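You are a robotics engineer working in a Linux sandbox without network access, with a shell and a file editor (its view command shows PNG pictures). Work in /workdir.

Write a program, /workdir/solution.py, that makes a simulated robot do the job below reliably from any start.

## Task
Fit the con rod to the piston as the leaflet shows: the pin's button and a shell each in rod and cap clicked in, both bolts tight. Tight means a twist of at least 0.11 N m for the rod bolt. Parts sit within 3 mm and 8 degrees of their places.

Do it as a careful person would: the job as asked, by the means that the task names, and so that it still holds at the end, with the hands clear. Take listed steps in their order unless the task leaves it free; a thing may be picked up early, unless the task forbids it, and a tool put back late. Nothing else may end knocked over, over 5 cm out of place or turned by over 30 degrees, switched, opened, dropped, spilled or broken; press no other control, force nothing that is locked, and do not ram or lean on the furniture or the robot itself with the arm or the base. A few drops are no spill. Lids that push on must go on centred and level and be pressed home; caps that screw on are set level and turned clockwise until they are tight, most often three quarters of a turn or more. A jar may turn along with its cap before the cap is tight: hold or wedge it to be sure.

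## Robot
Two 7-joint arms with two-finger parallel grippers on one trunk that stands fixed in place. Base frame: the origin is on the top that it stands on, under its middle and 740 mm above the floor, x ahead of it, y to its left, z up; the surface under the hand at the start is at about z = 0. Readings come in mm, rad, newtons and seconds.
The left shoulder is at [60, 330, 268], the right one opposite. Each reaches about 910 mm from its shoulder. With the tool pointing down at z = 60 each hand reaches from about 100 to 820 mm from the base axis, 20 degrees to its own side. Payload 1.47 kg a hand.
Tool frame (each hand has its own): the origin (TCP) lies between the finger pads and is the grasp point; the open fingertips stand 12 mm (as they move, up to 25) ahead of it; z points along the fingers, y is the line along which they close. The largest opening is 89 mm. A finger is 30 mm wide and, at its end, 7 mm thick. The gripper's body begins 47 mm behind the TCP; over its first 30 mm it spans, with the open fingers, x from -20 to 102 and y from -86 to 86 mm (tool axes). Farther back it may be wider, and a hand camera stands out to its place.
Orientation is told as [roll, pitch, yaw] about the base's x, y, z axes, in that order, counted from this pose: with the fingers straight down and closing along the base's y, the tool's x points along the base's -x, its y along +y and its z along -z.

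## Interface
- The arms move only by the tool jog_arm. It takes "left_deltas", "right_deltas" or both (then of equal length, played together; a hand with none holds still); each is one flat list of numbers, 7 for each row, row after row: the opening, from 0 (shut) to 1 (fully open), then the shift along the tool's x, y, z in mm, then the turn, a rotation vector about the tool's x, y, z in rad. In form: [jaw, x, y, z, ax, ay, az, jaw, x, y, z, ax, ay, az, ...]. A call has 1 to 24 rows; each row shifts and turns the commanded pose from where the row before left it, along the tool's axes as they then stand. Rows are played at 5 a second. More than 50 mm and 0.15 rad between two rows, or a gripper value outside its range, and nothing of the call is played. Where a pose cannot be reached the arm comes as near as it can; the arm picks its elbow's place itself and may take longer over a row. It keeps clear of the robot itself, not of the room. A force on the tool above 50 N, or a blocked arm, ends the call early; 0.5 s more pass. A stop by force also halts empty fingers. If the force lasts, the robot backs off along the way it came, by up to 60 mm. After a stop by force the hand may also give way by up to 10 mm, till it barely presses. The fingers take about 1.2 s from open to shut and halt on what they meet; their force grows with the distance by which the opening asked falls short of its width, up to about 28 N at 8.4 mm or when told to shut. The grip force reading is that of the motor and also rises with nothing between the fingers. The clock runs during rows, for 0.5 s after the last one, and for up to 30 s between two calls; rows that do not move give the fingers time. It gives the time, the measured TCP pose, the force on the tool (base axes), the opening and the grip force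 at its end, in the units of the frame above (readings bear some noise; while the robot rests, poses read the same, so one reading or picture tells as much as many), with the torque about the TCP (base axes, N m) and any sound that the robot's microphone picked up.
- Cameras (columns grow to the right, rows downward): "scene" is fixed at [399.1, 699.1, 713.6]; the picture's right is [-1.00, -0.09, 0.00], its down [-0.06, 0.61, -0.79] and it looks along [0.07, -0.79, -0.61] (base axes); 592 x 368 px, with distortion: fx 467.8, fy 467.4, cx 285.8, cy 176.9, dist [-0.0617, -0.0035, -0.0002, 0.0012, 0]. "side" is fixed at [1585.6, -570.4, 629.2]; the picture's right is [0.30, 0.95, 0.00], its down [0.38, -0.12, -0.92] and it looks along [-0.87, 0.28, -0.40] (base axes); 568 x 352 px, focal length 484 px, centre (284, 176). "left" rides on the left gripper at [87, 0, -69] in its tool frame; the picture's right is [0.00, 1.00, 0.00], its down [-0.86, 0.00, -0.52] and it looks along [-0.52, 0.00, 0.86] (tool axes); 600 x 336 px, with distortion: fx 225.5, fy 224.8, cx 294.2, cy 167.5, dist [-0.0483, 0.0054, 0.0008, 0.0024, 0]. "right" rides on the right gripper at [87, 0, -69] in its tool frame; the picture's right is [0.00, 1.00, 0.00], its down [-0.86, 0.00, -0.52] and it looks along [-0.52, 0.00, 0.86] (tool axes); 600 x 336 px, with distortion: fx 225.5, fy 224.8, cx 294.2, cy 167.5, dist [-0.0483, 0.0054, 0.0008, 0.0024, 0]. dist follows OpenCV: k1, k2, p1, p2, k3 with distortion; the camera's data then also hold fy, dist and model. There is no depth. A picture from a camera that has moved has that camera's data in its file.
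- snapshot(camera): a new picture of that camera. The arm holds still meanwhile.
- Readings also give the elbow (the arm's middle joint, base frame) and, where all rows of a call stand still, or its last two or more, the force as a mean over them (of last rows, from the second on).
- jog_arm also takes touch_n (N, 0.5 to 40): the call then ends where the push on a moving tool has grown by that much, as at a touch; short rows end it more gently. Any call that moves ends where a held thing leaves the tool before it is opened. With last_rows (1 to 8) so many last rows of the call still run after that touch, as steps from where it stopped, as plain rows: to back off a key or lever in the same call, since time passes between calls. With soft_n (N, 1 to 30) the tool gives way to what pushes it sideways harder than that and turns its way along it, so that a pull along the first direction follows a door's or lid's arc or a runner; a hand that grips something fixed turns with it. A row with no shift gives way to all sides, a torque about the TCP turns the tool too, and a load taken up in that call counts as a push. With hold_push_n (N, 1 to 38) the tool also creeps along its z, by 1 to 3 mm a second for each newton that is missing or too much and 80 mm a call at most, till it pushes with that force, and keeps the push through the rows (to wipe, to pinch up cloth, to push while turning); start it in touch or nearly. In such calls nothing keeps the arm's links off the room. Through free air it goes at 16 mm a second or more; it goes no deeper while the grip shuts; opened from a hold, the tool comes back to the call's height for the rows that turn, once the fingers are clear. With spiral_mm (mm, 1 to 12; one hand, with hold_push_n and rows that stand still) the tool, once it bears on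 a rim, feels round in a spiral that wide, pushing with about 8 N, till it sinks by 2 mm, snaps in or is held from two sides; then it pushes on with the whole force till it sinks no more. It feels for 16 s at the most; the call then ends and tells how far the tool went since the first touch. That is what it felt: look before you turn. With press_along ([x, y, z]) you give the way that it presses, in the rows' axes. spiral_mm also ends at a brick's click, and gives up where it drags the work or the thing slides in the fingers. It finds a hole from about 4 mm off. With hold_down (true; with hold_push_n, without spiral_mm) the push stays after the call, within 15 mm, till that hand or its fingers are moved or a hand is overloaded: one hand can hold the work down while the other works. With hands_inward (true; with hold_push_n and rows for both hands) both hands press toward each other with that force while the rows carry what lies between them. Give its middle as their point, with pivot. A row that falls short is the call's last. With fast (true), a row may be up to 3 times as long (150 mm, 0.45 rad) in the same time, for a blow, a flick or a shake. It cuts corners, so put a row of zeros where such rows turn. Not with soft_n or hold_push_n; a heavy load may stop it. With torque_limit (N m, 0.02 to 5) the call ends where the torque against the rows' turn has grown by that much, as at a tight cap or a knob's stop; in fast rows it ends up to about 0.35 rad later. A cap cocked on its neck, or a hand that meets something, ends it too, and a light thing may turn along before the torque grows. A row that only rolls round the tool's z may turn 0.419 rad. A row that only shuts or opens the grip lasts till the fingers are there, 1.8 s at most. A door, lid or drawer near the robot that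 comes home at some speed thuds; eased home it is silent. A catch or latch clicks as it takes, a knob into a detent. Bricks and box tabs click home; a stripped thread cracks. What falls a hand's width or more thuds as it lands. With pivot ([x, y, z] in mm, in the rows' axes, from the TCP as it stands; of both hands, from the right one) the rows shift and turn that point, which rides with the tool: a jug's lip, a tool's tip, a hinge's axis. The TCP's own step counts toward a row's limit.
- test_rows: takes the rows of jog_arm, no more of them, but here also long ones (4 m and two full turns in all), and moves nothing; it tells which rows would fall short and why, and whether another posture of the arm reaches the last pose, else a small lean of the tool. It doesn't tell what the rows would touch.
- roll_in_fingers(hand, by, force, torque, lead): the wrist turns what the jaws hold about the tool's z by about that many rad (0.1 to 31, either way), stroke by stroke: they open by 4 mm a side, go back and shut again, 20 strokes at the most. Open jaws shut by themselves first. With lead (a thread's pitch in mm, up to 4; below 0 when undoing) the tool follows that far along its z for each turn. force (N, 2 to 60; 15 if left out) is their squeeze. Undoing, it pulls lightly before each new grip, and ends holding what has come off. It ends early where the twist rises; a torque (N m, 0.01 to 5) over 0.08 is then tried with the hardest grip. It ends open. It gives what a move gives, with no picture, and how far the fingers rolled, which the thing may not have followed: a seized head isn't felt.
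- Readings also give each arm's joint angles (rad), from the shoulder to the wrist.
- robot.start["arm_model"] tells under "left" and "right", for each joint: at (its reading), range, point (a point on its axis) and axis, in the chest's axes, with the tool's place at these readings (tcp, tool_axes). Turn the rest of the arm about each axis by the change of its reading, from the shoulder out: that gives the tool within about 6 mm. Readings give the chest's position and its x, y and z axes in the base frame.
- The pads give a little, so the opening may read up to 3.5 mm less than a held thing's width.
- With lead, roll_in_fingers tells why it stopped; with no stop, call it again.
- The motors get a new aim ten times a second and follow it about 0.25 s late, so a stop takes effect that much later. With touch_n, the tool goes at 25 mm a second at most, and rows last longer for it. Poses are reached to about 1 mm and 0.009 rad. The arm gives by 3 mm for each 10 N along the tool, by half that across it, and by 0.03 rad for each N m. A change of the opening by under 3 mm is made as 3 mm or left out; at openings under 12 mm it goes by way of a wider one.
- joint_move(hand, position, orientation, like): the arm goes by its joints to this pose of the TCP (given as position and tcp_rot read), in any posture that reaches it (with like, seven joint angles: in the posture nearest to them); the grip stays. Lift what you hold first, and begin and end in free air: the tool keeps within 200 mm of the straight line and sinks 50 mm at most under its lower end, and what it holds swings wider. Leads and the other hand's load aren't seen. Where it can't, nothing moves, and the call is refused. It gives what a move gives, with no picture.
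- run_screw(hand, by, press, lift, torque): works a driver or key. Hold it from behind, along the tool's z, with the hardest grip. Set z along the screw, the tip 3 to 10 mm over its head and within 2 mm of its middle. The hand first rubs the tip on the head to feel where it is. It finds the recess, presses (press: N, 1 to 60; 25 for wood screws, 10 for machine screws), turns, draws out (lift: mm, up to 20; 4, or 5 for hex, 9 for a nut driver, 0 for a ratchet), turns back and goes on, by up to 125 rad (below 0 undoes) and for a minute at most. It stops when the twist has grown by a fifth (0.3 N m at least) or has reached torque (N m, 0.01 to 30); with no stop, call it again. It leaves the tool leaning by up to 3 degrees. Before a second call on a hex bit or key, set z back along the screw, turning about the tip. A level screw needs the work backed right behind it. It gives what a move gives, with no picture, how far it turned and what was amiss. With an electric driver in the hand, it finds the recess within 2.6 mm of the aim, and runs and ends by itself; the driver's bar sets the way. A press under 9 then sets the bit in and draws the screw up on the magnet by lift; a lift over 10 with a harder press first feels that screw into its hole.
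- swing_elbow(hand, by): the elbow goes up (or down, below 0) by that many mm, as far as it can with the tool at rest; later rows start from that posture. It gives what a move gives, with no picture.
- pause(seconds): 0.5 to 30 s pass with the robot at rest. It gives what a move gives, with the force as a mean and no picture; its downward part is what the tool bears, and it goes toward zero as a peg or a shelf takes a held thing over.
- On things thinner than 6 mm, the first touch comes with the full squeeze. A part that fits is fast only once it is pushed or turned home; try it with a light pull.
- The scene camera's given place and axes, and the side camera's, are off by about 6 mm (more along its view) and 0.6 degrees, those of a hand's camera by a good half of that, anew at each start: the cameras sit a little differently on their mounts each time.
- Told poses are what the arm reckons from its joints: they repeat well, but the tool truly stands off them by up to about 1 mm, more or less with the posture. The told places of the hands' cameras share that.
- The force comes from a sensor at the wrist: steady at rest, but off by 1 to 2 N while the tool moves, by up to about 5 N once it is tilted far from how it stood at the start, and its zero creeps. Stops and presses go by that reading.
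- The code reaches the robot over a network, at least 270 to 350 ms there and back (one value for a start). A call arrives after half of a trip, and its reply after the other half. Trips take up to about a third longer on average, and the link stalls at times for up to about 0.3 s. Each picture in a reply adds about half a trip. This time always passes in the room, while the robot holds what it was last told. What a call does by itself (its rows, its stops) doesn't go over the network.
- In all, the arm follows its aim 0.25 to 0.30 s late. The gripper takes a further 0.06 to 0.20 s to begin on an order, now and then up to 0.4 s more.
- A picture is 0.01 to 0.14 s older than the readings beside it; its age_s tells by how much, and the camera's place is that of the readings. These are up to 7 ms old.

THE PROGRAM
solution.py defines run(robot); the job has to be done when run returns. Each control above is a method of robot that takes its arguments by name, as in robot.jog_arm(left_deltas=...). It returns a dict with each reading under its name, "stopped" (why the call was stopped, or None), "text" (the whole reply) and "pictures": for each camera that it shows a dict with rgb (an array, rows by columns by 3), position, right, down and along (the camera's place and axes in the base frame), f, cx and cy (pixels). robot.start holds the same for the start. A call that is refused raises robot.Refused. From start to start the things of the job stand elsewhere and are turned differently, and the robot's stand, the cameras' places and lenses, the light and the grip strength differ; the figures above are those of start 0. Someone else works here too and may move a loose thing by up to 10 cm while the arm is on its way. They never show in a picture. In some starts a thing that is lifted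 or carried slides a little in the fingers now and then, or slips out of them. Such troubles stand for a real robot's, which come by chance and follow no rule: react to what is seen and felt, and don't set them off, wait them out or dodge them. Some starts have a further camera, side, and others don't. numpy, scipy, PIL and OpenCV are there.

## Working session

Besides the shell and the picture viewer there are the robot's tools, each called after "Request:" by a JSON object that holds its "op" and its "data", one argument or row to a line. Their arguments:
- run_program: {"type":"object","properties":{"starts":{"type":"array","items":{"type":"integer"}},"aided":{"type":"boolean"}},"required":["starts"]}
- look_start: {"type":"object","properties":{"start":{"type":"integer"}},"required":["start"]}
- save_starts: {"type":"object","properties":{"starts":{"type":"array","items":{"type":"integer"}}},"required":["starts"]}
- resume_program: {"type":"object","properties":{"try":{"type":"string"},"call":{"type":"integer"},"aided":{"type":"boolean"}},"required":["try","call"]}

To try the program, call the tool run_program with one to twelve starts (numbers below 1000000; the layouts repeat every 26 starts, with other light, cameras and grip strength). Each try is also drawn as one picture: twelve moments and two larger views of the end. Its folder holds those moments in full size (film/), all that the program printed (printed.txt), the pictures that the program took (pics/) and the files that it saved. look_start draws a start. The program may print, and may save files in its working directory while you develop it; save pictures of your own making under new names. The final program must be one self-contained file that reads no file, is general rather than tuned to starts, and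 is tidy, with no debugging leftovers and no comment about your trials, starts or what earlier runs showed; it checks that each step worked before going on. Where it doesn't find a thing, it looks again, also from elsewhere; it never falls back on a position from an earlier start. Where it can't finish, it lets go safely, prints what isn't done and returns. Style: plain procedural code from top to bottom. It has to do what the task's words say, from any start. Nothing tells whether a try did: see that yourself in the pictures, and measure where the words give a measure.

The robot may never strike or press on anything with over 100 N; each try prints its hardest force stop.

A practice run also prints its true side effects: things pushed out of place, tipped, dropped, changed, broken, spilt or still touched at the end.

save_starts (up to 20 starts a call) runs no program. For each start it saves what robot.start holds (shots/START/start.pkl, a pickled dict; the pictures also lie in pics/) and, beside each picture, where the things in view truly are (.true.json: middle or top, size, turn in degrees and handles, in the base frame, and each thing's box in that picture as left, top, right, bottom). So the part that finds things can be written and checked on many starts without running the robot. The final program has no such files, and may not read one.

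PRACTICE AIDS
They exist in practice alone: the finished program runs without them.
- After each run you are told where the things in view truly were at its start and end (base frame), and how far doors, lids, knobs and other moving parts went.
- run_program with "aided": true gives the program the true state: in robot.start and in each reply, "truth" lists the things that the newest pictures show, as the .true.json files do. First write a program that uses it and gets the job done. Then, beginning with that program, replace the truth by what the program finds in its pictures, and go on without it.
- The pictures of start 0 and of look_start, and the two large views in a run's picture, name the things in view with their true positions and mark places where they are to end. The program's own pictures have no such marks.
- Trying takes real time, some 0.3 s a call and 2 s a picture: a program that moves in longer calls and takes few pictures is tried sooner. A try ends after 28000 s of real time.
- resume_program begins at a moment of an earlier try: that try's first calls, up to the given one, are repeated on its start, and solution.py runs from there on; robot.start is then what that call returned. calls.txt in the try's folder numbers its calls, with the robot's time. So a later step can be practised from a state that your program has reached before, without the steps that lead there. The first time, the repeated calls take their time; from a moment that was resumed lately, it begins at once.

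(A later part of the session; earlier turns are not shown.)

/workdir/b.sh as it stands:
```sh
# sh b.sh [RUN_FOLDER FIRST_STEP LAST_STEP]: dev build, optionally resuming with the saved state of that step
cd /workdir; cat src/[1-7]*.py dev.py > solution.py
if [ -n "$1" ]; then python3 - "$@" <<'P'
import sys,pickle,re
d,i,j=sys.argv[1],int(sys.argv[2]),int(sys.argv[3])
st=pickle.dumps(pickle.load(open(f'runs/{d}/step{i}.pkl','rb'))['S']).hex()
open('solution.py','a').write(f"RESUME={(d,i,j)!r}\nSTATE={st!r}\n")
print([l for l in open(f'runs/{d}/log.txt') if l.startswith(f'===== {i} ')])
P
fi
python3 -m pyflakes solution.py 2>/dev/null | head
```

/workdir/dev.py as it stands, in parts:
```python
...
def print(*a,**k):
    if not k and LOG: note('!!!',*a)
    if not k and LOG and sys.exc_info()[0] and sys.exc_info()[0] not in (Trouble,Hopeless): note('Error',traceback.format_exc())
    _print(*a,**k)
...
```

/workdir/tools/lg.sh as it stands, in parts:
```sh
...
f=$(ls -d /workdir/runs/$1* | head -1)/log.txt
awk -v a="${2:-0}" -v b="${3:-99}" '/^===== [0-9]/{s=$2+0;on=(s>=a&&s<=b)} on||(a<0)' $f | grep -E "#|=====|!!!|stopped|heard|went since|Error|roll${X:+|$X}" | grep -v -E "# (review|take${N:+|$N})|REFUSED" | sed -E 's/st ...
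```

```bash
cd /workdir && grep -n "examine" runs/04[06]*/log.txt runs/039*/log.txt runs/037*/log.txt | python3 -c "
import sys,re
for l in sys.stdin:
    m=re.search(r'examine ([a-z ]+) \[(.*?)\] TRUE \[(.*?)\] tilt (\d+)/(\d+) \[(.*?)\]',l)
    if not m: continue
    t=[float(x) for x in m[3].split()]; a,b=int(m[4]),int(m[5]); a=min(a,180-a)
    d=[float(x) for x in m[2].split()]
    if max(map(abs,t))>3 and m[1]!='lined cap' or abs(a-b)>4 or max(map(abs,d))>2.5: print(l.split('/')[1],l.split(':')[1],m[1],m[2],'| true',m[3],a,b,m[6])
" | sed -E 's/ +/ /g' | cut -c1-150 | head -60
```

```text
040_start0 480 dowel 0.1 0. 0.1 -0. 0.1 0. | true -0.9 -0.3 0.9 90 84 0.58
040_start0 602 copper shell -0.1 0.3 -0.1 -0.2 -0.2 -0.2 | true -6.6 -13.6 -6.1 44 6 0.3 0.31 0.3 0.29
040_start0 611 copper shell 0. -0. 0. -0.1 -0. 0.2 | true -6.7 -12.8 -5.9 42 0 0.23 0.23 0.28 0.24
040_start10 100 rod -6. 0.2 0.5 0.2 -0.5 -0.1 | true -0.4 0.4 1.2 90 90 0.27 0.53 0.53 0.54
040_start10 784 lined cap -3.2 0.1 0.5 0. -0.4 -0.1 | true 0.6 0.1 -0.7 0 0 0.35 0.6 0.6 0.6 
040_start3 97 rod 0. -0. 0. -0. -0. 0.1 | true 1. -1. 20.7 62 90 0.07 0.1 0.1 0.1 
040_start3 107 rod 0. -0. 0. 0. -0. -0. | true 3.4 -0.7 26.1 56 90 0.07 0.08 0.09 0.1 
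040_start4 75 rod 0.1 -0.3 0.1 -0.4 -0.2 -0.3 | true -0.8 1. 17.5 65 90 0.17 0.25 0.24 0.24
040_start4 79 rod 0.1 -0. 0.1 -0.1 -0. -0.4 | true -0.6 0.5 18.3 65 90 0.21 0.24 0.25 0.26
040_start4 118 rod -0.1 0.1 -0.1 0.1 -0.1 0. | true -5.9 -0.3 33.4 33 1 0.15 0.16 0.16 0.15
040_start4 448 button -4.9 -0.3 -4.5 0. 0.2 0.2 | true 4.4 0.7 4.3 0 3 0.2 0.24 0.39 0.35
040_start4 456 button 0.9 -0.1 0.4 -0.1 2.3 0. | true 3.8 1. 3.8 71 68 0.24 0.36 0.37 0.37
046_start164 63 rod 0.1 0.1 0.1 0.1 -0.1 0.1 | true -2. 0.4 23.1 60 90 0.14 0.17 0.19 0.19
046_start164 71 rod 0. 0.1 0. 0.1 0.1 0.2 | true -5. -0.2 28.8 52 90 0.11 0.15 0.19 0.16
046_start164 432 lined cap 0.4 0.1 -0.2 -0.5 -3.4 -0. | true 0. 0.1 -0.9 75 75 0.29 0.55 0.55 0.55
046_start167 606 dowel 0.2 0. 1. 0.2 -2.9 -0. | true 0.5 -0.4 -1.8 1 3 0.41 0.53 0.54 0.54
046_start174 80 rod -0. -0. -0. 0. -0.2 0.1 | true 2. 0.3 -5.4 19 0 0.1 0.16 0.15 0.16
046_start174 90 rod 0. 0. 0. 0.1 -0.2 0.1 | true 1.7 0.8 -5. 20 0 0.08 0.14 0.15 0.17
046_start174 99 rod 0.2 0.1 0.1 0. 0.2 0.1 | true 1.7 0.3 -6. 22 0 0.1 0.16 0.17 0.17
046_start174 122 rod 0. 0. 0. 0.1 -0.1 -0.1 | true 2. -0.6 -4.9 66 90 0.12 0.16 0.18 0.16
046_start177 97 rod -3.7 -0.1 1.1 0.1 -0.4 0.3 | true -0.1 0.5 0.1 0 1 0.24 0.48 0.48 0.48
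046_start177 575 lined cap 0.3 -0. -1. 0.2 -2.9 -0. | true 0.4 0.2 -0.6 71 71 0.51 0.7 0.7 0.7 
046_start177 612 lined cap 2.4 0.1 1.7 0.2 -3.1 -0.1 | true -0.2 0.3 -1.1 3 3 0.34 0.55 0.55 0.55
046_start179 682 bolt 0. 0. 0. -0.2 0.3 0.2 | true 0. 0.2 -0.9 90 85 0.61
046_start179 690 bolt 0.4 -0. 0.4 -0. -0.2 0. | true -0. -0.5 -1.8 5 0 0.38 0.4 0.4 0.41
046_start179 703 bolt -0.3 0. -0.4 -0. 0.1 0. | true -1.3 -0.1 -3.2 7 1 0.34 0.41 0.41 0.41
046_start179 715 bolt -0.2 0.1 -0.2 -0.6 -0.1 0.9 | true -4.1 -0.6 -4.1 8 1 0.35 0.42 0.42 0.42
039_start105 403 bright shell 0.1 -0. 0.1 -0.1 -2.8 -0.1 | true -0.9 0.4 0.6 5 3 0.54 0.6 0.61 0.61
039_start105 517 lined cap 3.5 -0. 2.2 0.1 -0.2 0.1 | true 1. -0.8 -0.6 0 0 0.35 0.56 0.56 0.56
039_start120 202 dowel -0.2 -0.1 -0.2 0.1 -2.6 0. | true -0.4 0.2 0.1 1 3 0.28 0.37 0.38 0.37
039_start128 122 rod -5.6 -0. 3.6 0.2 1.6 -0.7 | true 1. -0.2 -0.9 3 2 0.17 0.37 0.42 0.41
039_start128 396 copper shell 0.8 0.1 0.9 -0.3 3.1 -0.6 | true 1. 0.1 -0.4 12 11 0.42 0.59 0.59 0.58
039_start128 500 lined cap 0.5 0. -1.1 0. -3.2 0.3 | true 0.5 -0.2 -0.6 77 77 0.39 0.56 0.57 0.56
039_start128 674 bolt 0.9 0. 1. 0.1 0.8 -0.2 | true -2.2 0.1 1.2 6 1 0.47 0.56 0.52 0.53
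039_start128 684 bolt -0.2 -0.1 -0.2 0.4 0.2 -0.6 | true -4.8 -0.5 1.9 13 0 0.48 0.48 0.49 0.48
039_start128 701 bolt -3.3 0.1 -3. -0.3 -4.7 0.3 | true 1.4 0.4 -0.7 78 80 0.47 0.65 0.65 0.65
039_start128 742 bolt -0.1 -0.2 -0.2 0.4 0. -0.5 | true -2.8 0.3 0.3 6 1 0.38 0.38 0.39 0.39
039_start128 753 bolt -0. -0. -0.1 0.1 -0. -0.1 | true -3.1 0.7 -1. 8 1 0.33 0.38 0.39 0.38
039_start128 770 bolt -3.9 0.3 -3.6 1.7 -1.5 -2.2 | true 0.2 -0.1 -0.6 83 83 0.45 0.61 0.62 0.61
039_start129 175 button -4.6 -0.3 -4.1 -0.1 -0.3 0.2 | true 5.5 0.5 4.1 0 0 0.2 0.2 0.34 0.32
039_start129 188 button 4.7 0.2 4. -0.1 1.3 -0.1 | true 0.8 0.1 -0.2 68 68 0.18 0.27 0.42 0.45
037_start11 243 button 0.2 0.1 -0.8 0.1 -2.7 -0.1 | true -0.9 0. -0.2 0 3 0.41 0.51 0.51 0.52
037_start15 102 rod -5.8 -0.1 2.5 0.2 2.4 -0.4 | true 0.5 0.8 -1.2 3 2 0.16 0.32 0.42 0.42
037_start15 182 pin -0.2 0.1 -0.3 -0.1 -0.5 -0.3 | true 4. 0.5 2.4 83 90 0.43 0.45 0.46 0.39
037_start15 193 pin 0. 0.1 -0. 0. -1.7 -0.1 | true 3.4 0.6 2.2 85 89 0.38 0.4 0.43 0.43
037_start19 78 rod -5. 0. 5.8 0.1 0.3 0.2 | true -0.2 0.8 -0.6 1 1 0.21 0.38 0.52 0.52
037_start19 587 bolt 0. -0.1 0. -0. 0. 0. | true -124.7 -26.9 4.3 80 83 0.03 0.05 0.05 0.05
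037_start21 76 rod 2.6 0.1 1.7 0. 1.4 0.1 | true -0. -0.2 -0.6 2 1 0.26 0.46 0.47 0.47
037_start21 158 pin 0.6 0.2 0.8 0.4 6.4 0.9 | true 1.4 -0.6 -1.1 83 83 0.35 0.51 0.4 0.51
037_start23 202 pin -1.5 0.5 0.1 0.2 3.8 0.4 | true 1.6 0.1 -0.9 86 86 0.28 0.35 0.42 0.34
037_start23 461 copper shell -0.2 -0.1 2.8 0. -0.1 0. | true 0.9 -0.1 -0.8 0 0 0.34 0.64 0.64 0.64
037_start23 705 bolt 0.3 -0. 0.3 0.1 0.1 -0.3 | true 0.2 0.6 -0.7 90 85 0.51 0.55 0.56 0.56
037_start23 713 bolt 0.1 0. 0.2 -0. 0.1 -0. | true 0.3 -0.5 -0.9 5 0 0.4 0.41 0.41 0.4 
037_start23 738 bolt -2.8 -0.1 -3.4 -0.4 0.6 1.1 | true -2.7 -0.1 -0.3 9 1 0.41 0.49 0.44 0.45
037_start23 742 bolt 0. -0.1 0. -0.1 0. 0.2 | true -2.6 -0.1 -1. 8 1 0.49 0.49 0.5 0.5 
037_start23 758 bolt -1.1 -0.3 -1.1 1. 1.7 -3.1 | true -4.6 0.4 0. 86 87 0.17 0.44 0.43 0.44
```

```bash
cd /workdir && for r in 046_start164 046_start174 040_start4 040_start3; do echo "== $r"; sed -n '/===== 0 /,/===== 1 /p' runs/$r/log.txt | grep -E "# (take|examine|put_down|insert|fetch)|!!!|TEST" | sed -E 's/ +/ /g; s/examine rod \[[^]]*\]/E/' | cut -c1-90 | head -14; done; grep -h "# take rod" runs/03[79]*/log.txt runs/046*/log.txt | awk '{print $5}' | sort | uniq -c
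```

```text
== 046_start164
 # E TRUE [-2. 0.4 23.1] tilt 60/90 [0.14 0.17 0.19 0.19] 
 # take rod right [8] 0.1 24s
 # E TRUE [-5. -0.2 28.8] tilt 52/90 [0.11 0.15 0.19 0.16] 
 # put_down 25s
 # E TRUE [ 0.3 0.4 -0.5] tilt 90/90 [0.51 0.52 0.52 0.52] 
 # take rod left [1] 2.0 23s
 # fetch left 1.6 [-0.6 -0.61 -0.51] 77s
 # E TRUE [ 0.2 0. -1. ] tilt 0/0 [0.48 0.49 0.49 0.49] 
 # insert rod [ 0. 0. -0.7] 95s
== 046_start174
 # E TRUE [-0.1 0.8 0.3] tilt 90/90 [0.68] 
 # take rod right [7] 4.7 27s
 # fetch right 3.0 [ 0.7 0.7 -0.12] 30s
 # E TRUE [ 2. 0.3 -5.4] tilt 19/0 [0.1 0.16 0.15 0.16] 
 # E TRUE [ 1.7 0.8 -5. ] tilt 20/0 [0.08 0.14 0.15 0.17] 
 # E TRUE [ 1.7 0.3 -6. ] tilt 22/0 [0.1 0.16 0.17 0.17] 
 # E TRUE [ 2. -0.6 -4.9] tilt 114/90 [0.12 0.16 0.18 0.16] 
 # put_down 31s
!!! the rod in the piston: the rod did not go into its seat; trying again
 # E TRUE [ 0.6 -1.3 0.5] tilt 90/90 [0.58] 
 # take rod right [1] 3.5 15s
 # fetch right 2.7 [ 0.61 0.61 -0.5 ] 20s
 # E TRUE [-0.2 -0.7 -0.6] tilt 0/0 [0.54 0.54 0.54 0.54] 
 # insert rod [0. 0. 0.2] 39s
== 040_start4
 # E TRUE [-0.8 1. 17.5] tilt 65/90 [0.17 0.25 0.24 0.24] 4s
 # take rod right [8] 0.1 20s
 # E TRUE [-0.6 0.5 18.3] tilt 65/90 [0.21 0.24 0.25 0.26] 
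 # put_down 8s
 # E TRUE [ 0.8 0.1 -0.2] tilt 90/90 [0.55] 
 # take rod right [2] 2.9 12s
 # fetch right 2.2 [-0.52 -0.52 -0.68] 42s
 # E TRUE [-0.9 1.4 -1. ] tilt 1/0 [0.46 0.46 0.46 0.46] 
97 jog_a r r: 1 [393.2 -171.3 165.7] f [-1.0 -1.4 -1.0] g 29.5 TEST DROP 
 # E TRUE [-5.9 -0.3 33.4] tilt 33/1 [0.15 0.16 0.16 0.15] 
!!! the rod in the piston: the rod has left the fingers; trying again
!!! a view is left out: the right arm was stopped on its way stopped right hand: the held 
!!! the rod in the piston: the rod lay where no hand could take it; trying again
!!! the rod in the piston: the rod lay where no hand could take it; trying again
== 040_start3
 # E TRUE [-0.3 -0.5 1. ] tilt 90/90 [0.57] 
 # take rod right [0] 3.8 23s
 # fetch right 2.9 [ 0.61 0.61 -0.5 ] 25s
65 joint r [500.8 -353.2 259.7] f [-0.6 -0.7 -0.4] g 0.0 TEST DROP dq 0.03
!!! the rod in the piston: the rod has left the fingers; trying again
 # E TRUE [ 1. -1. 20.7] tilt 62/90 [0.07 0.1 0.1 0.1 ] 
 # take rod right [9] 2.3 13s
 # E TRUE [ 3.4 -0.7 26.1] tilt 56/90 [0.07 0.08 0.09 0.1 ] 
 # put_down 20s
 # E TRUE [-0.4 0.1 -0.2] tilt 90/90 [0.61] 
 # take rod right [0] 3.3 13s
 # fetch right 2.8 [ 0.61 0.61 -0.5 ] 55s
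!!! the rod in the piston: the rod has left the fingers; trying again
 # E TRUE [ 0.4 -0.3 0.2] tilt 90/90 [0.58] 
      9 [0]
      3 [1]
      6 [2]
      1 [3]
      2 [4]
      1 [5]
      5 [6]
      3 [7]
      1 [8]
```

```bash
cd /workdir && sh b.sh
```

```text
(no output)
```

Request:
{"op": "run_program", "data": {
  "starts": [193,197,201,203,205,182,183,184,185,186,188,189],
  "aided": true
}}

```text
start 193: the program ran to its end; ended at 1543 s after 626 calls; force stops 0; side effects: none; picture: runs/048_start193/film.png
truly, at the start (base frame, mm): con rod middle [163.0, -22.0, 12.0], turned 177.0 degrees; gudgeon pin middle [130.0, -429.0, 26.0], turned -90.0 degrees; rod cap middle [316.0, -219.0, 17.0], turned 109.0 degrees; ring dowel middle [27.0, -530.0, 8.0], turned -118.0 degrees; ring dowel middle [191.0, -606.0, 8.0], turned -100.0 degrees; pin button middle [286.0, -645.0, 10.0], turned 150.0 degrees; copper bearing shell middle [297.0, 17.0, 13.0], turned 23.0 degrees; bright bearing shell middle [219.0, 105.0, 13.0], turned -79.0 degrees; rod bolt middle [321.0, -406.0, 6.0], turned 91.0 degrees; rod bolt middle [410.0, -397.0, 6.0], turned 71.0 degrees; leaflet middle [532.0, -86.0, 133.0], turned -110.0 degrees; slipper piston middle [210.0, -250.0, 45.0], turned -90.0 degrees
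truly, at the end (base frame, mm): con rod middle [210.0, -250.0, 115.0], turned -90.0 degrees; gudgeon pin middle [210.0, -250.0, 53.0], turned 90.0 degrees; rod cap middle [209.0, -249.0, 211.0], turned -90.0 degrees; ring dowel middle [210.0, -284.0, 196.0], turned -52.0 degrees; ring dowel middle [209.0, -215.0, 196.0], turned -38.0 degrees; pin button middle [177.0, -250.0, 54.0], turned 90.0 degrees; copper bearing shell middle [210.0, -250.0, 181.0], turned -90.0 degrees; bright bearing shell middle [209.0, -249.0, 207.0], turned -90.0 degrees; rod bolt middle [210.0, -216.0, 211.0], turned -40.0 degrees; rod bolt middle [210.0, -284.0, 211.0], turned -89.0 degrees
the cap on the rod: the left arm found no way; trying again
the cap on the rod: the left arm found no way; trying again
the cap on the rod: the left arm found no way; trying again
the cap on the rod: the left arm found no way; trying again
The rod is fitted to the piston.

start 197: the program ran to its end; ended at 1355 s after 575 calls; force stops 0; side effects: none; picture: runs/048_start197/film.png
truly, at the start (base frame, mm): con rod middle [70.0, 151.0, 12.0], turned 151.0 degrees; gudgeon pin middle [80.0, -179.0, 26.0], turned -90.0 degrees; rod cap middle [265.0, -110.0, 17.0], turned 63.0 degrees; ring dowel middle [115.0, -128.0, 8.0], turned -86.0 degrees; ring dowel middle [160.0, -161.0, 8.0], turned 74.0 degrees; pin button middle [153.0, -272.0, 10.0], turned -86.0 degrees; copper bearing shell middle [274.0, 68.0, 13.0], turned -160.0 degrees; bright bearing shell middle [285.0, 372.0, 13.0], turned 178.0 degrees; rod bolt middle [304.0, -24.0, 6.0], turned 95.0 degrees; rod bolt middle [42.0, -113.0, 6.0], turned 147.0 degrees; leaflet middle [456.0, 341.0, 133.0],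 turned -85.0 degrees; parts carton middle [580.0, -440.0, 35.0], turned -93.0 degrees; slipper piston middle [160.0, 0.0, 45.0], turned -90.0 degrees
truly, at the end (base frame, mm): con rod middle [160.0, 0.0, 115.0], turned -90.0 degrees; gudgeon pin middle [160.0, 0.0, 53.0], turned 90.0 degrees; rod cap middle [159.0, 0.0, 211.0], turned 90.0 degrees; ring dowel middle [159.0, -34.0, 196.0], turned -54.0 degrees; ring dowel middle [160.0, 34.0, 196.0], turned 96.0 degrees; pin button middle [128.0, 0.0, 54.0], turned -90.0 degrees; copper bearing shell middle [160.0, 0.0, 181.0], turned -90.0 degrees; bright bearing shell middle [159.0, 0.0, 207.0], turned 89.0 degrees; rod bolt middle [160.0, 34.0, 211.0], turned -32.0 degrees; rod bolt middle [160.0, -34.0, 211.0], turned -53.0 degrees
The rod is fitted to the piston.

start 201: the program ran to its end; ended at 1326 s after 526 calls; force stops 0; side effects: none; picture: runs/048_start201/film.png
truly, at the start (base frame, mm): con rod middle [186.0, 184.0, 12.0], turned -159.0 degrees; gudgeon pin middle [130.0, -229.0, 26.0], turned -90.0 degrees; rod cap middle [352.0, -3.0, 17.0], turned -11.0 degrees; ring dowel middle [150.0, -401.0, 8.0], turned -124.0 degrees; ring dowel middle [296.0, -218.0, 8.0], turned -23.0 degrees; pin button middle [380.0, 67.0, 10.0], turned -57.0 degrees; copper bearing shell middle [103.0, 10.0, 13.0], turned -160.0 degrees; bright bearing shell middle [303.0, 126.0, 13.0], turned -102.0 degrees; rod bolt middle [427.0, -175.0, 6.0], turned -18.0 degrees; rod bolt middle [332.0, -289.0, 6.0], turned 89.0 degrees; leaflet middle [531.0, 211.0, 133.0], turned -85.0 degrees; slipper piston middle [210.0, -50.0, 45.0], turned -90.0 degrees
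truly, at the end (base frame, mm): con rod middle [210.0, -50.0, 115.0], turned -90.0 degrees; gudgeon pin middle [210.0, -50.0, 54.0], turned 90.0 degrees; rod cap middle [210.0, -50.0, 211.0], turned -90.0 degrees; pin button middle [178.0, -50.0, 54.0], turned 90.0 degrees; copper bearing shell middle [210.0, -50.0, 181.0], turned -90.0 degrees; bright bearing shell middle [210.0, -50.0, 207.0], turned -90.0 degrees; rod bolt middle [210.0, -84.0, 211.0], turned -120.0 degrees; rod bolt middle [210.0, -16.0, 211.0], turned -94.0 degrees
The rod is fitted to the piston.

start 203: the program ran to its end; ended at 1624 s after 709 calls; force stops 0; side effects: none; picture: runs/048_start203/film.png
truly, at the start (base frame, mm): con rod middle [40.0, 494.0, 12.0], turned -157.0 degrees; gudgeon pin middle [130.0, 71.0, 26.0], turned -90.0 degrees; rod cap middle [324.0, 370.0, 17.0], turned 56.0 degrees; ring dowel middle [75.0, -47.0, 8.0], turned -147.0 degrees; ring dowel middle [342.0, 216.0, 8.0], turned 91.0 degrees; pin button middle [468.0, 114.0, 10.0], turned 16.0 degrees; copper bearing shell middle [242.0, 458.0, 13.0], turned 12.0 degrees; bright bearing shell middle [115.0, 764.0, 13.0], turned -116.0 degrees; rod bolt middle [16.0, 234.0, 6.0], turned -160.0 degrees; rod bolt middle [267.0, 122.0, 6.0], turned 131.0 degrees; parts carton middle [630.0, -190.0, 35.0], turned -93.0 degrees; slipper piston middle [210.0, 250.0, 45.0], turned -90.0 degrees
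truly, at the end (base frame, mm): con rod middle [210.0, 250.0, 115.0], turned -90.0 degrees; gudgeon pin middle [210.0, 250.0, 53.0], turned 90.0 degrees; rod cap middle [210.0, 250.0, 211.0], turned 90.0 degrees; ring dowel middle [210.0, 216.0, 196.0], turned -52.0 degrees; ring dowel middle [210.0, 284.0, 196.0], turned 123.0 degrees; pin button middle [178.0, 250.0, 54.0], turned 91.0 degrees; copper bearing shell middle [210.0, 250.0, 181.0], turned -90.0 degrees; bright bearing shell middle [210.0, 250.0, 207.0], turned 90.0 degrees; rod bolt middle [210.0, 216.0, 211.0], turned -86.0 degrees; rod bolt middle [210.0, 284.0, 211.0], turned -103.0 degrees
the second dowel: the dowel lay where no hand could take it; trying again
the shell in the cap: the bright shell is out of this posture's reach; trying again
the cap on the rod: the lined cap has left the fingers; trying again
the cap on the rod: the lined cap has left the fingers; trying again
The rod is fitted to the piston.

start 205: the program ran to its end; ended at 1558 s after 662 calls; force stops 0; side effects: none; picture: runs/048_start205/film.png
truly, at the start (base frame, mm): con rod middle [230.0, 545.0, 12.0], turned -178.0 degrees; gudgeon pin middle [130.0, 171.0, 26.0], turned -90.0 degrees; rod cap middle [106.0, 686.0, 17.0], turned -172.0 degrees; ring dowel middle [76.0, 95.0, 8.0], turned -113.0 degrees; ring dowel middle [124.0, 252.0, 8.0], turned -114.0 degrees; pin button middle [91.0, 458.0, 10.0], turned 49.0 degrees; copper bearing shell middle [318.0, 634.0, 13.0], turned 171.0 degrees; bright bearing shell middle [316.0, 222.0, 13.0], turned 23.0 degrees; rod bolt middle [235.0, 49.0, 8.0], turned 130.0 degrees; rod bolt middle [169.0, 214.0, 6.0], turned 127.0 degrees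; slipper piston middle [210.0, 350.0, 45.0], turned -90.0 degrees; leaflet middle [574.0, 609.0, 133.0], turned -88.0 degrees; parts carton middle [630.0, -90.0, 35.0], turned -93.0 degrees
truly, at the end (base frame, mm): con rod middle [210.0, 350.0, 115.0], turned -90.0 degrees; gudgeon pin middle [210.0, 350.0, 53.0], turned -90.0 degrees; rod cap middle [210.0, 351.0, 211.0], turned 90.0 degrees; ring dowel middle [210.0, 384.0, 196.0], turned -52.0 degrees; ring dowel middle [210.0, 317.0, 196.0], turned -80.0 degrees; pin button middle [178.0, 350.0, 54.0], turned -90.0 degrees; copper bearing shell middle [210.0, 350.0, 181.0], turned -90.0 degrees; bright bearing shell middle [210.0, 351.0, 207.0], turned 90.0 degrees; rod bolt middle [210.0, 316.0, 211.0], turned 81.0 degrees; rod bolt middle [210.0, 384.0, 211.0], turned -72.0 degrees
the rod in the piston: the rod did not go into its seat; trying again
the first dowel: the dowel lay where no hand could take it; trying again
the second bolt: the bolt has left the fingers; trying again
The rod is fitted to the piston.

start 182: the program ran to its end; ended at 1400 s after 594 calls; force stops 0; side effects: none; picture: runs/048_start182/film.png
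truly, at the start (base frame, mm): con rod middle [558.0, -296.0, 12.0], turned 38.0 degrees; gudgeon pin middle [312.0, 0.0, 26.0], turned 135.0 degrees; rod cap middle [756.0, -351.0, 17.0], turned 142.0 degrees; ring dowel middle [226.0, -247.0, 8.0], turned 140.0 degrees; pin button middle [392.0, -16.0, 10.0], turned -61.0 degrees; copper bearing shell middle [462.0, -362.0, 13.0], turned 91.0 degrees; bright bearing shell middle [493.0, -473.0, 13.0], turned 122.0 degrees; rod bolt middle [286.0, -64.0, 6.0], turned -26.0 degrees; rod bolt middle [485.0, -121.0, 6.0], turned 53.0 degrees; leaflet middle [357.0, -551.0, 133.0], turned 137.0 degrees; slipper piston middle [382.0, -184.0, 45.0], turned 135.0 degrees
truly, at the end (base frame, mm): con rod middle [381.0, -184.0, 115.0], turned -46.0 degrees; gudgeon pin middle [382.0, -184.0, 53.0], turned 135.0 degrees; rod cap middle [381.0, -183.0, 211.0], turned -46.0 degrees; ring dowel middle [405.0, -208.0, 196.0], turned 33.0 degrees; pin button middle [404.0, -161.0, 54.0], turned -45.0 degrees; copper bearing shell middle [381.0, -184.0, 181.0], turned 135.0 degrees; bright bearing shell middle [381.0, -183.0, 207.0], turned -46.0 degrees; rod bolt middle [405.0, -208.0, 211.0], turned 93.0 degrees; rod bolt middle [358.0, -159.0, 211.0], turned -5.0 degrees; leaflet middle [357.0, -551.0, 133.0], turned 137.0 degrees
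the second dowel: the dowel is not where it was; trying again
the first bolt: the bolt has left the fingers; trying again
the second bolt: the bolt has left the fingers; trying again
The rod is fitted to the piston.

start 183: the program ran to its end; ended at 1182 s after 476 calls; force stops 0; side effects: none; picture: runs/048_start183/film.png
truly, at the start (base frame, mm): con rod middle [628.0, -359.0, 12.0], turned 35.0 degrees; gudgeon pin middle [382.0, -71.0, 26.0], turned 135.0 degrees; rod cap middle [497.0, -486.0, 17.0], turned -173.0 degrees; ring dowel middle [520.0, -72.0, 8.0], turned 145.0 degrees; ring dowel middle [331.0, -118.0, 8.0], turned -25.0 degrees; pin button middle [428.0, -384.0, 10.0], turned 86.0 degrees; copper bearing shell middle [695.0, -688.0, 13.0], turned -157.0 degrees; bright bearing shell middle [641.0, -179.0, 13.0], turned -3.0 degrees; rod bolt middle [408.0, 50.0, 6.0], turned 0.0 degrees; rod bolt middle [512.0, -163.0, 6.0], turned 74.0 degrees; leaflet middle [347.0, -629.0, 133.0], turned 129.0 degrees; slipper piston middle [453.0, -255.0, 45.0], turned 135.0 degrees
truly, at the end (base frame, mm): con rod middle [452.0, -254.0, 115.0], turned 134.0 degrees; gudgeon pin middle [453.0, -254.0, 53.0], turned 135.0 degrees; rod cap middle [452.0, -254.0, 211.0], turned 134.0 degrees; pin button middle [476.0, -231.0, 54.0], turned -45.0 degrees; copper bearing shell middle [452.0, -254.0, 181.0], turned -45.0 degrees; bright bearing shell middle [452.0, -254.0, 207.0], turned -46.0 degrees; rod bolt middle [428.0, -230.0, 211.0], turned 63.0 degrees; rod bolt middle [476.0, -279.0, 211.0], turned -115.0 degrees; leaflet middle [347.0, -629.0, 133.0], turned 129.0 degrees
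The rod is fitted to the piston.

start 184: the program ran to its end; ended at 1208 s after 481 calls; force stops 1, the hardest at 50 N; side effects: none; picture: runs/048_start184/film.png
truly, at the start (base frame, mm): con rod middle [656.0, -299.0, 12.0], turned 14.0 degrees; gudgeon pin middle [382.0, -71.0, 26.0], turned 135.0 degrees; rod cap middle [542.0, -145.0, 17.0], turned -54.0 degrees; ring dowel middle [404.0, -347.0, 8.0], turned 95.0 degrees; ring dowel middle [465.0, -59.0, 8.0], turned 72.0 degrees; pin button middle [253.0, -29.0, 10.0], turned -64.0 degrees; copper bearing shell middle [546.0, -640.0, 13.0], turned -64.0 degrees; bright bearing shell middle [641.0, -452.0, 13.0], turned 162.0 degrees; rod bolt middle [341.0, -321.0, 6.0], turned -111.0 degrees; rod bolt middle [457.0, 22.0, 6.0], turned 105.0 degrees; leaflet middle [331.0, -650.0, 133.0], turned 127.0 degrees; slipper piston middle [453.0, -255.0, 45.0], turned 135.0 degrees
truly, at the end (base frame, mm): con rod middle [452.0, -254.0, 115.0], turned 134.0 degrees; gudgeon pin middle [452.0, -254.0, 53.0], turned 135.0 degrees; rod cap middle [452.0, -254.0, 211.0], turned 134.0 degrees; ring dowel middle [428.0, -230.0, 196.0], turned 47.0 degrees; ring dowel middle [476.0, -279.0, 196.0], turned 58.0 degrees; pin button middle [475.0, -232.0, 54.0], turned 135.0 degrees; copper bearing shell middle [452.0, -254.0, 181.0], turned -46.0 degrees; bright bearing shell middle [452.0, -254.0, 207.0], turned -46.0 degrees; rod bolt middle [476.0, -279.0, 211.0], turned 130.0 degrees; rod bolt middle [428.0, -230.0, 211.0], turned 43.0 degrees; leaflet middle [331.0, -650.0, 133.0], turned 127.0 degrees
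The rod is fitted to the piston.

start 185: the program ran to its end; ended at 1349 s after 548 calls; force stops 0; side effects: none; picture: runs/048_start185/film.png
truly, at the start (base frame, mm): con rod middle [664.0, -318.0, 12.0], turned 19.0 degrees; gudgeon pin middle [382.0, -71.0, 26.0], turned 135.0 degrees; rod cap middle [592.0, -595.0, 17.0], turned -9.0 degrees; ring dowel middle [222.0, -289.0, 8.0], turned 118.0 degrees; ring dowel middle [175.0, 82.0, 8.0], turned -13.0 degrees; pin button middle [348.0, -138.0, 10.0], turned -27.0 degrees; copper bearing shell middle [456.0, -435.0, 13.0], turned -21.0 degrees; bright bearing shell middle [692.0, -664.0, 13.0], turned -67.0 degrees; rod bolt middle [349.0, -7.0, 6.0], turned -13.0 degrees; rod bolt middle [344.0, -297.0, 7.0], turned 59.0 degrees; slipper piston middle [453.0, -255.0, 45.0], turned 135.0 degrees; leaflet middle [410.0, -677.0, 133.0], turned 125.0 degrees
truly, at the end (base frame, mm): con rod middle [452.0, -254.0, 115.0], turned 134.0 degrees; gudgeon pin middle [452.0, -255.0, 54.0], turned 135.0 degrees; rod cap middle [452.0, -254.0, 211.0], turned -46.0 degrees; ring dowel middle [476.0, -279.0, 196.0], turned -108.0 degrees; ring dowel middle [429.0, -230.0, 196.0], turned -59.0 degrees; pin button middle [475.0, -232.0, 54.0], turned 135.0 degrees; copper bearing shell middle [452.0, -254.0, 181.0], turned -45.0 degrees; bright bearing shell middle [452.0, -254.0, 207.0], turned -46.0 degrees; rod bolt middle [429.0, -230.0, 211.0], turned 96.0 degrees; rod bolt middle [476.0, -279.0, 211.0], turned -118.0 degrees; leaflet middle [410.0, -677.0, 133.0], turned 125.0 degrees
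the cap on the rod: the lined cap has left the fingers; trying again
The rod is fitted to the piston.

start 186: the program ran to its end; ended at 1407 s after 581 calls; force stops 0; side effects: none; picture: runs/048_start186/film.png
truly, at the start (base frame, mm): con rod middle [627.0, -265.0, 12.0], turned 58.0 degrees; gudgeon pin middle [312.0, 0.0, 26.0], turned 135.0 degrees; rod cap middle [466.0, -349.0, 17.0], turned -53.0 degrees; ring dowel middle [282.0, -204.0, 8.0], turned -140.0 degrees; ring dowel middle [268.0, 85.0, 8.0], turned -30.0 degrees; pin button middle [167.0, 96.0, 10.0], turned 153.0 degrees; copper bearing shell middle [787.0, -306.0, 13.0], turned 143.0 degrees; bright bearing shell middle [534.0, -111.0, 13.0], turned -131.0 degrees; rod bolt middle [79.0, 185.0, 6.0], turned -131.0 degrees; rod bolt middle [228.0, -169.0, 6.0], turned -42.0 degrees; slipper piston middle [382.0, -184.0, 45.0], turned 135.0 degrees; leaflet middle [349.0, -596.0, 133.0], turned 154.0 degrees
truly, at the end (base frame, mm): con rod middle [382.0, -183.0, 115.0], turned -45.0 degrees; gudgeon pin middle [381.0, -184.0, 53.0], turned 135.0 degrees; rod cap middle [382.0, -183.0, 211.0], turned -45.0 degrees; pin button middle [404.0, -161.0, 54.0], turned -45.0 degrees; copper bearing shell middle [382.0, -183.0, 181.0], turned 135.0 degrees; bright bearing shell middle [382.0, -183.0, 207.0], turned 135.0 degrees; rod bolt middle [358.0, -159.0, 211.0], turned 73.0 degrees; rod bolt middle [406.0, -207.0, 211.0], turned 126.0 degrees; parts carton middle [-226.0, -170.0, 35.0], turned 132.0 degrees
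the pin: the pin has left the fingers; trying again
the second dowel: the dowel has left the fingers; trying again
The rod is fitted to the piston.

start 188: the program ran to its end; ended at 1199 s after 493 calls; force stops 0; side effects: none; picture: runs/048_start188/film.png
truly, at the start (base frame, mm): con rod middle [644.0, -412.0, 12.0], turned 56.0 degrees; gudgeon pin middle [382.0, -71.0, 26.0], turned 135.0 degrees; rod cap middle [507.0, -602.0, 17.0], turned -39.0 degrees; ring dowel middle [310.0, -107.0, 8.0], turned 98.0 degrees; ring dowel middle [497.0, -136.0, 8.0], turned 121.0 degrees; pin button middle [376.0, -394.0, 10.0], turned 162.0 degrees; copper bearing shell middle [599.0, -558.0, 13.0], turned 94.0 degrees; bright bearing shell middle [637.0, -204.0, 13.0], turned -39.0 degrees; rod bolt middle [562.0, -160.0, 6.0], turned -3.0 degrees; rod bolt middle [278.0, -72.0, 6.0], turned 141.0 degrees; leaflet middle [314.0, -641.0, 133.0], turned 136.0 degrees; slipper piston middle [453.0, -255.0, 45.0], turned 135.0 degrees
truly, at the end (base frame, mm): con rod middle [453.0, -255.0, 115.0], turned 134.0 degrees; gudgeon pin middle [453.0, -254.0, 53.0], turned 135.0 degrees; rod cap middle [453.0, -254.0, 211.0], turned 134.0 degrees; pin button middle [476.0, -231.0, 54.0], turned 135.0 degrees; copper bearing shell middle [453.0, -255.0, 181.0], turned 135.0 degrees; bright bearing shell middle [453.0, -254.0, 207.0], turned 135.0 degrees; rod bolt middle [476.0, -279.0, 211.0], turned 65.0 degrees; rod bolt middle [429.0, -230.0, 211.0], turned 105.0 degrees; leaflet middle [314.0, -641.0, 133.0], turned 136.0 degrees
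The rod is fitted to the piston.

start 189: the program ran to its end; ended at 1202 s after 497 calls; force stops 1, the hardest at 50 N; side effects: none; picture: runs/048_start189/film.png
truly, at the start (base frame, mm): con rod middle [726.0, -318.0, 12.0], turned 41.0 degrees; gudgeon pin middle [382.0, -71.0, 26.0], turned 135.0 degrees; rod cap middle [550.0, -409.0, 17.0], turned 70.0 degrees; ring dowel middle [262.0, -200.0, 8.0], turned 0.0 degrees; ring dowel middle [448.0, -29.0, 8.0], turned -77.0 degrees; pin button middle [349.0, -311.0, 10.0], turned 3.0 degrees; copper bearing shell middle [772.0, -511.0, 13.0], turned -52.0 degrees; bright bearing shell middle [363.0, -436.0, 13.0], turned 3.0 degrees; rod bolt middle [270.0, 103.0, 6.0], turned 36.0 degrees; rod bolt middle [188.0, 8.0, 6.0], turned -122.0 degrees; leaflet middle [363.0, -703.0, 133.0], turned 127.0 degrees; slipper piston middle [453.0, -255.0, 45.0], turned 135.0 degrees
truly, at the end (base frame, mm): con rod middle [452.0, -254.0, 115.0], turned 134.0 degrees; gudgeon pin middle [453.0, -254.0, 53.0], turned 135.0 degrees; rod cap middle [452.0, -254.0, 211.0], turned -46.0 degrees; ring dowel middle [476.0, -279.0, 196.0], turned 73.0 degrees; ring dowel middle [428.0, -230.0, 196.0], turned -66.0 degrees; pin button middle [476.0, -231.0, 54.0], turned -45.0 degrees; copper bearing shell middle [452.0, -254.0, 181.0], turned -45.0 degrees; bright bearing shell middle [452.0, -254.0, 207.0], turned -45.0 degrees; rod bolt middle [476.0, -279.0, 211.0], turned 101.0 degrees; rod bolt middle [428.0, -230.0, 211.0], turned 126.0 degrees; leaflet middle [363.0, -703.0, 133.0], turned 127.0 degrees
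The rod is fitted to the piston.
```

```bash
cd /workdir; for r in 048_start184 048_start189 046_start179; do grep -A1 "passed its limit" runs/$r/log.txt | sed -E 's/ +/ /g; s/stopped in/ /; s/the force on the tool passed its limit at 50 N the readings.*row [^[]*/LIMIT /' | cut -c1-330; done; grep -h -i "hardest\|press" runs/048_start184/calls.txt | head -3; sed -n '/===== 9 /,/===== 10 /p' runs/048_start193/log.txt | grep -v "snapshot\|# examine\|# ident" | sed -E 's/ +/ /g; s/f \[[^]]*\]//' | cut -c1-130 | head -64
```

```text
285 jog_a r r: 23 touc: 30 [543.4 -143.9 41.5] f [-0.7 0.0 3.8] g 0.0   row 13 right hand: the force on the tool passed its limit at 50 N the readings are from after the stop; the commanded pose is now the m [heard: snap] 
286 jog_a r r: 8 [541.8 -145.1 106.4] f [-0.2 0.8 0.4] g 0.0 
300 jog_a r r: 23 touc: 30 [556.4 -411.1 41.3] f [-1.2 -0.5 3.2] g 0.0   row 15 right hand: the force on the tool passed its limit at 50 N the readings are from after the stop; the commanded pose is now the m [heard: snap] 
301 jog_a r r: 8 [550.4 -409.8 107.4] f [0.1 -0.2 0.4] g 0.0 
398 jog_a l l: 23 touc: 30 [105.7 689.9 41.6] f [0.0 -1.2 2.0] g 0.0   row 9 left hand: the force on the tool passed its limit at 50 N the readings are from after the stop; the commanded pose is now the mea [head pan tilt: [0.62 1.08] heard: snap] 
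399 jog_a l l: 8 [105.9 686.1 107.7] f [-0.1 0.0 0.2] g 0.0 [head pan tilt: [0.62 1.08]] 
===== 9 the cap on the rod call 404 566s
405 joint r [450.5 -10.7 270.5]  g 0.0 dq 0.04
406 joint r [198.7 243.0 569.1]  g 0.0 dq 0.03
407 joint r [355.6 168.8 620.7]  g 0.0 dq 0.02
408 joint r [461.4 -79.3 612.1]  g 0.0 dq 0.03
409 joint r [365.8 -418.7 556.9]  g 0.0 dq 0.03
410 joint r [59.8 -590.0 437.9]  g 0.0 dq 0.02
411 joint l [472.0 237.1 396.1]  g 65.5 dq 0.03
412 joint l [304.7 -189.8 152.6]  g 65.5 dq 0.01
413 jog_a l l: 2 [305.2 -190.0 152.5]  g 39.5 
 # review [lin0 35 bol0 25 bol0 25] 
415 jog_a l l: 4 [306.2 -190.8 92.2]  g 39.5 
417 jog_a l l: 1 [305.9 -190.7 92.2]  g 39.5 
418 jog_a l l: 13 touc: 5 [306.0 -190.3 41.6]  g 39.5 
419 jog_a l l: 2 [306.0 -190.4 42.0]  g 23.9 
420 jog_a l l: 7 [305.8 -190.1 110.0]  g 23.9 
 # take lined cap left [6] 6.0 18s
422 joint l [347.0 -281.6 168.8]  g 23.9 dq 0.01
423 joint l [341.4 -346.8 190.2]  g 23.9 dq 0.09
424 joint l [358.3 -272.6 169.9]  g 23.9 dq 0.01
425 joint l [339.2 -193.2 123.0]  g 23.9 dq 0.01
426 joint l [360.5 -98.3 126.5]  g 23.9 dq 0.01
427 joint l [360.1 -0.2 169.9]  g 23.9 dq 2.03
428 jog_a l l: 11 touc: 6 [409.9 -0.2 170.4]  g 23.9 
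!!! the cap on the rod: the left arm found no way; trying again
429 jog_a l l: 11 touc: 6 [409.2 -0.5 220.7]  g 23.9 
!!! the cap on the rod: the left arm found no way; trying again
430 jog_a l l: 11 touc: 6 [408.8 -1.1 271.0]  g 23.9 
!!! the cap on the rod: the left arm found no way; trying again
431 jog_a l l: 11 touc: 6 [407.6 -1.4 321.9]  g 23.9 
!!! the cap on the rod: the left arm found no way; trying again
432 joint l [407.8 -1.2 382.0]  g 23.9 dq 0.03
433 joint l [276.3 -56.2 187.6]  g 23.9 dq 0.05
434 joint l [209.6 -28.5 100.9]  g 23.9 dq 0.01
435 joint l [252.3 -11.8 97.1]  g 23.9 dq 0.02
436 joint l [359.8 -0.0 190.1]  g 23.9 dq 0.01
437 joint l [360.4 -0.0 169.8]  g 23.9 dq 0.02
439 jog_a r r: 2 [59.9 -590.0 437.9]  g 40.0 
440 joint r [188.2 -439.7 422.3]  g 40.0 dq 0.00
441 joint r [276.9 -302.2 363.3]  g 40.0 dq 0.04
442 joint r [334.0 -191.3 322.3]  g 40.0 dq 0.07
443 joint r [387.1 -126.4 318.4]  g 40.0 dq 0.09
444 joint r [386.9 -126.0 198.9]  g 40.0 dq 0.04
445 jog_a r r: 1 [386.7 -126.4 198.8]  g 40.0 
447 jog_a r r: 3 [382.9 -86.4 196.7]  g 40.0 
449 jog_a r r: 1 [382.3 -76.6 196.8]  g 40.0 
450 jog_a r r: 7 touc: 5 [380.9 -50.9 196.2]  g 40.0 
451 jog_a r r: 2 [380.7 -51.2 196.2]  g 23.9 
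452 jog_a l l: 2 [360.2 -0.1 169.9]  g 31.7 
453 jog_a l l: 6 [354.3 69.7 168.6]  g 31.7 
454 joint l [340.6 118.6 234.0]  g 31.7 dq 0.01
455 joint l [320.9 223.7 294.1]  g 31.7 dq 0.02
456 joint l [284.7 376.8 370.6]  g 31.7 dq 0.01
457 joint l [189.9 555.5 438.8]  g 31.7 dq 0.01
 # hand_over 32s
 # fetch right 1.5 [-0. -0.01 -1. ] 33s
459 joint r [273.2 -18.7 210.6]  g 23.9 dq 0.02
460 joint r [153.8 -33.2 332.5]  g 23.9 dq 0.01
461 joint r [114.2 -117.0 292.2]  g 23.9 dq 0.00
462 joint r [208.7 -250.1 318.0]  g 23.9 dq 0.03
463 jog_a r r: 5 touc: 12 [208.7 -249.7 262.4]  g 23.9 
 # refresh [ 0.41 0.65 -0.09] pis: [0.0 -0.5 0.0 0.0 0.0 -0.6] rod: [-0.4 -0.5 193.7 0.0 0.1 -0.4] [-90.0 45.0] [0.61 0.61] 
465 jog_a r r: 1 [209.2 -249.2 262.2]  g 23.9 
466 jog_a r r: 1 [210.0 -250.1 262.4]  g 23.9 
```

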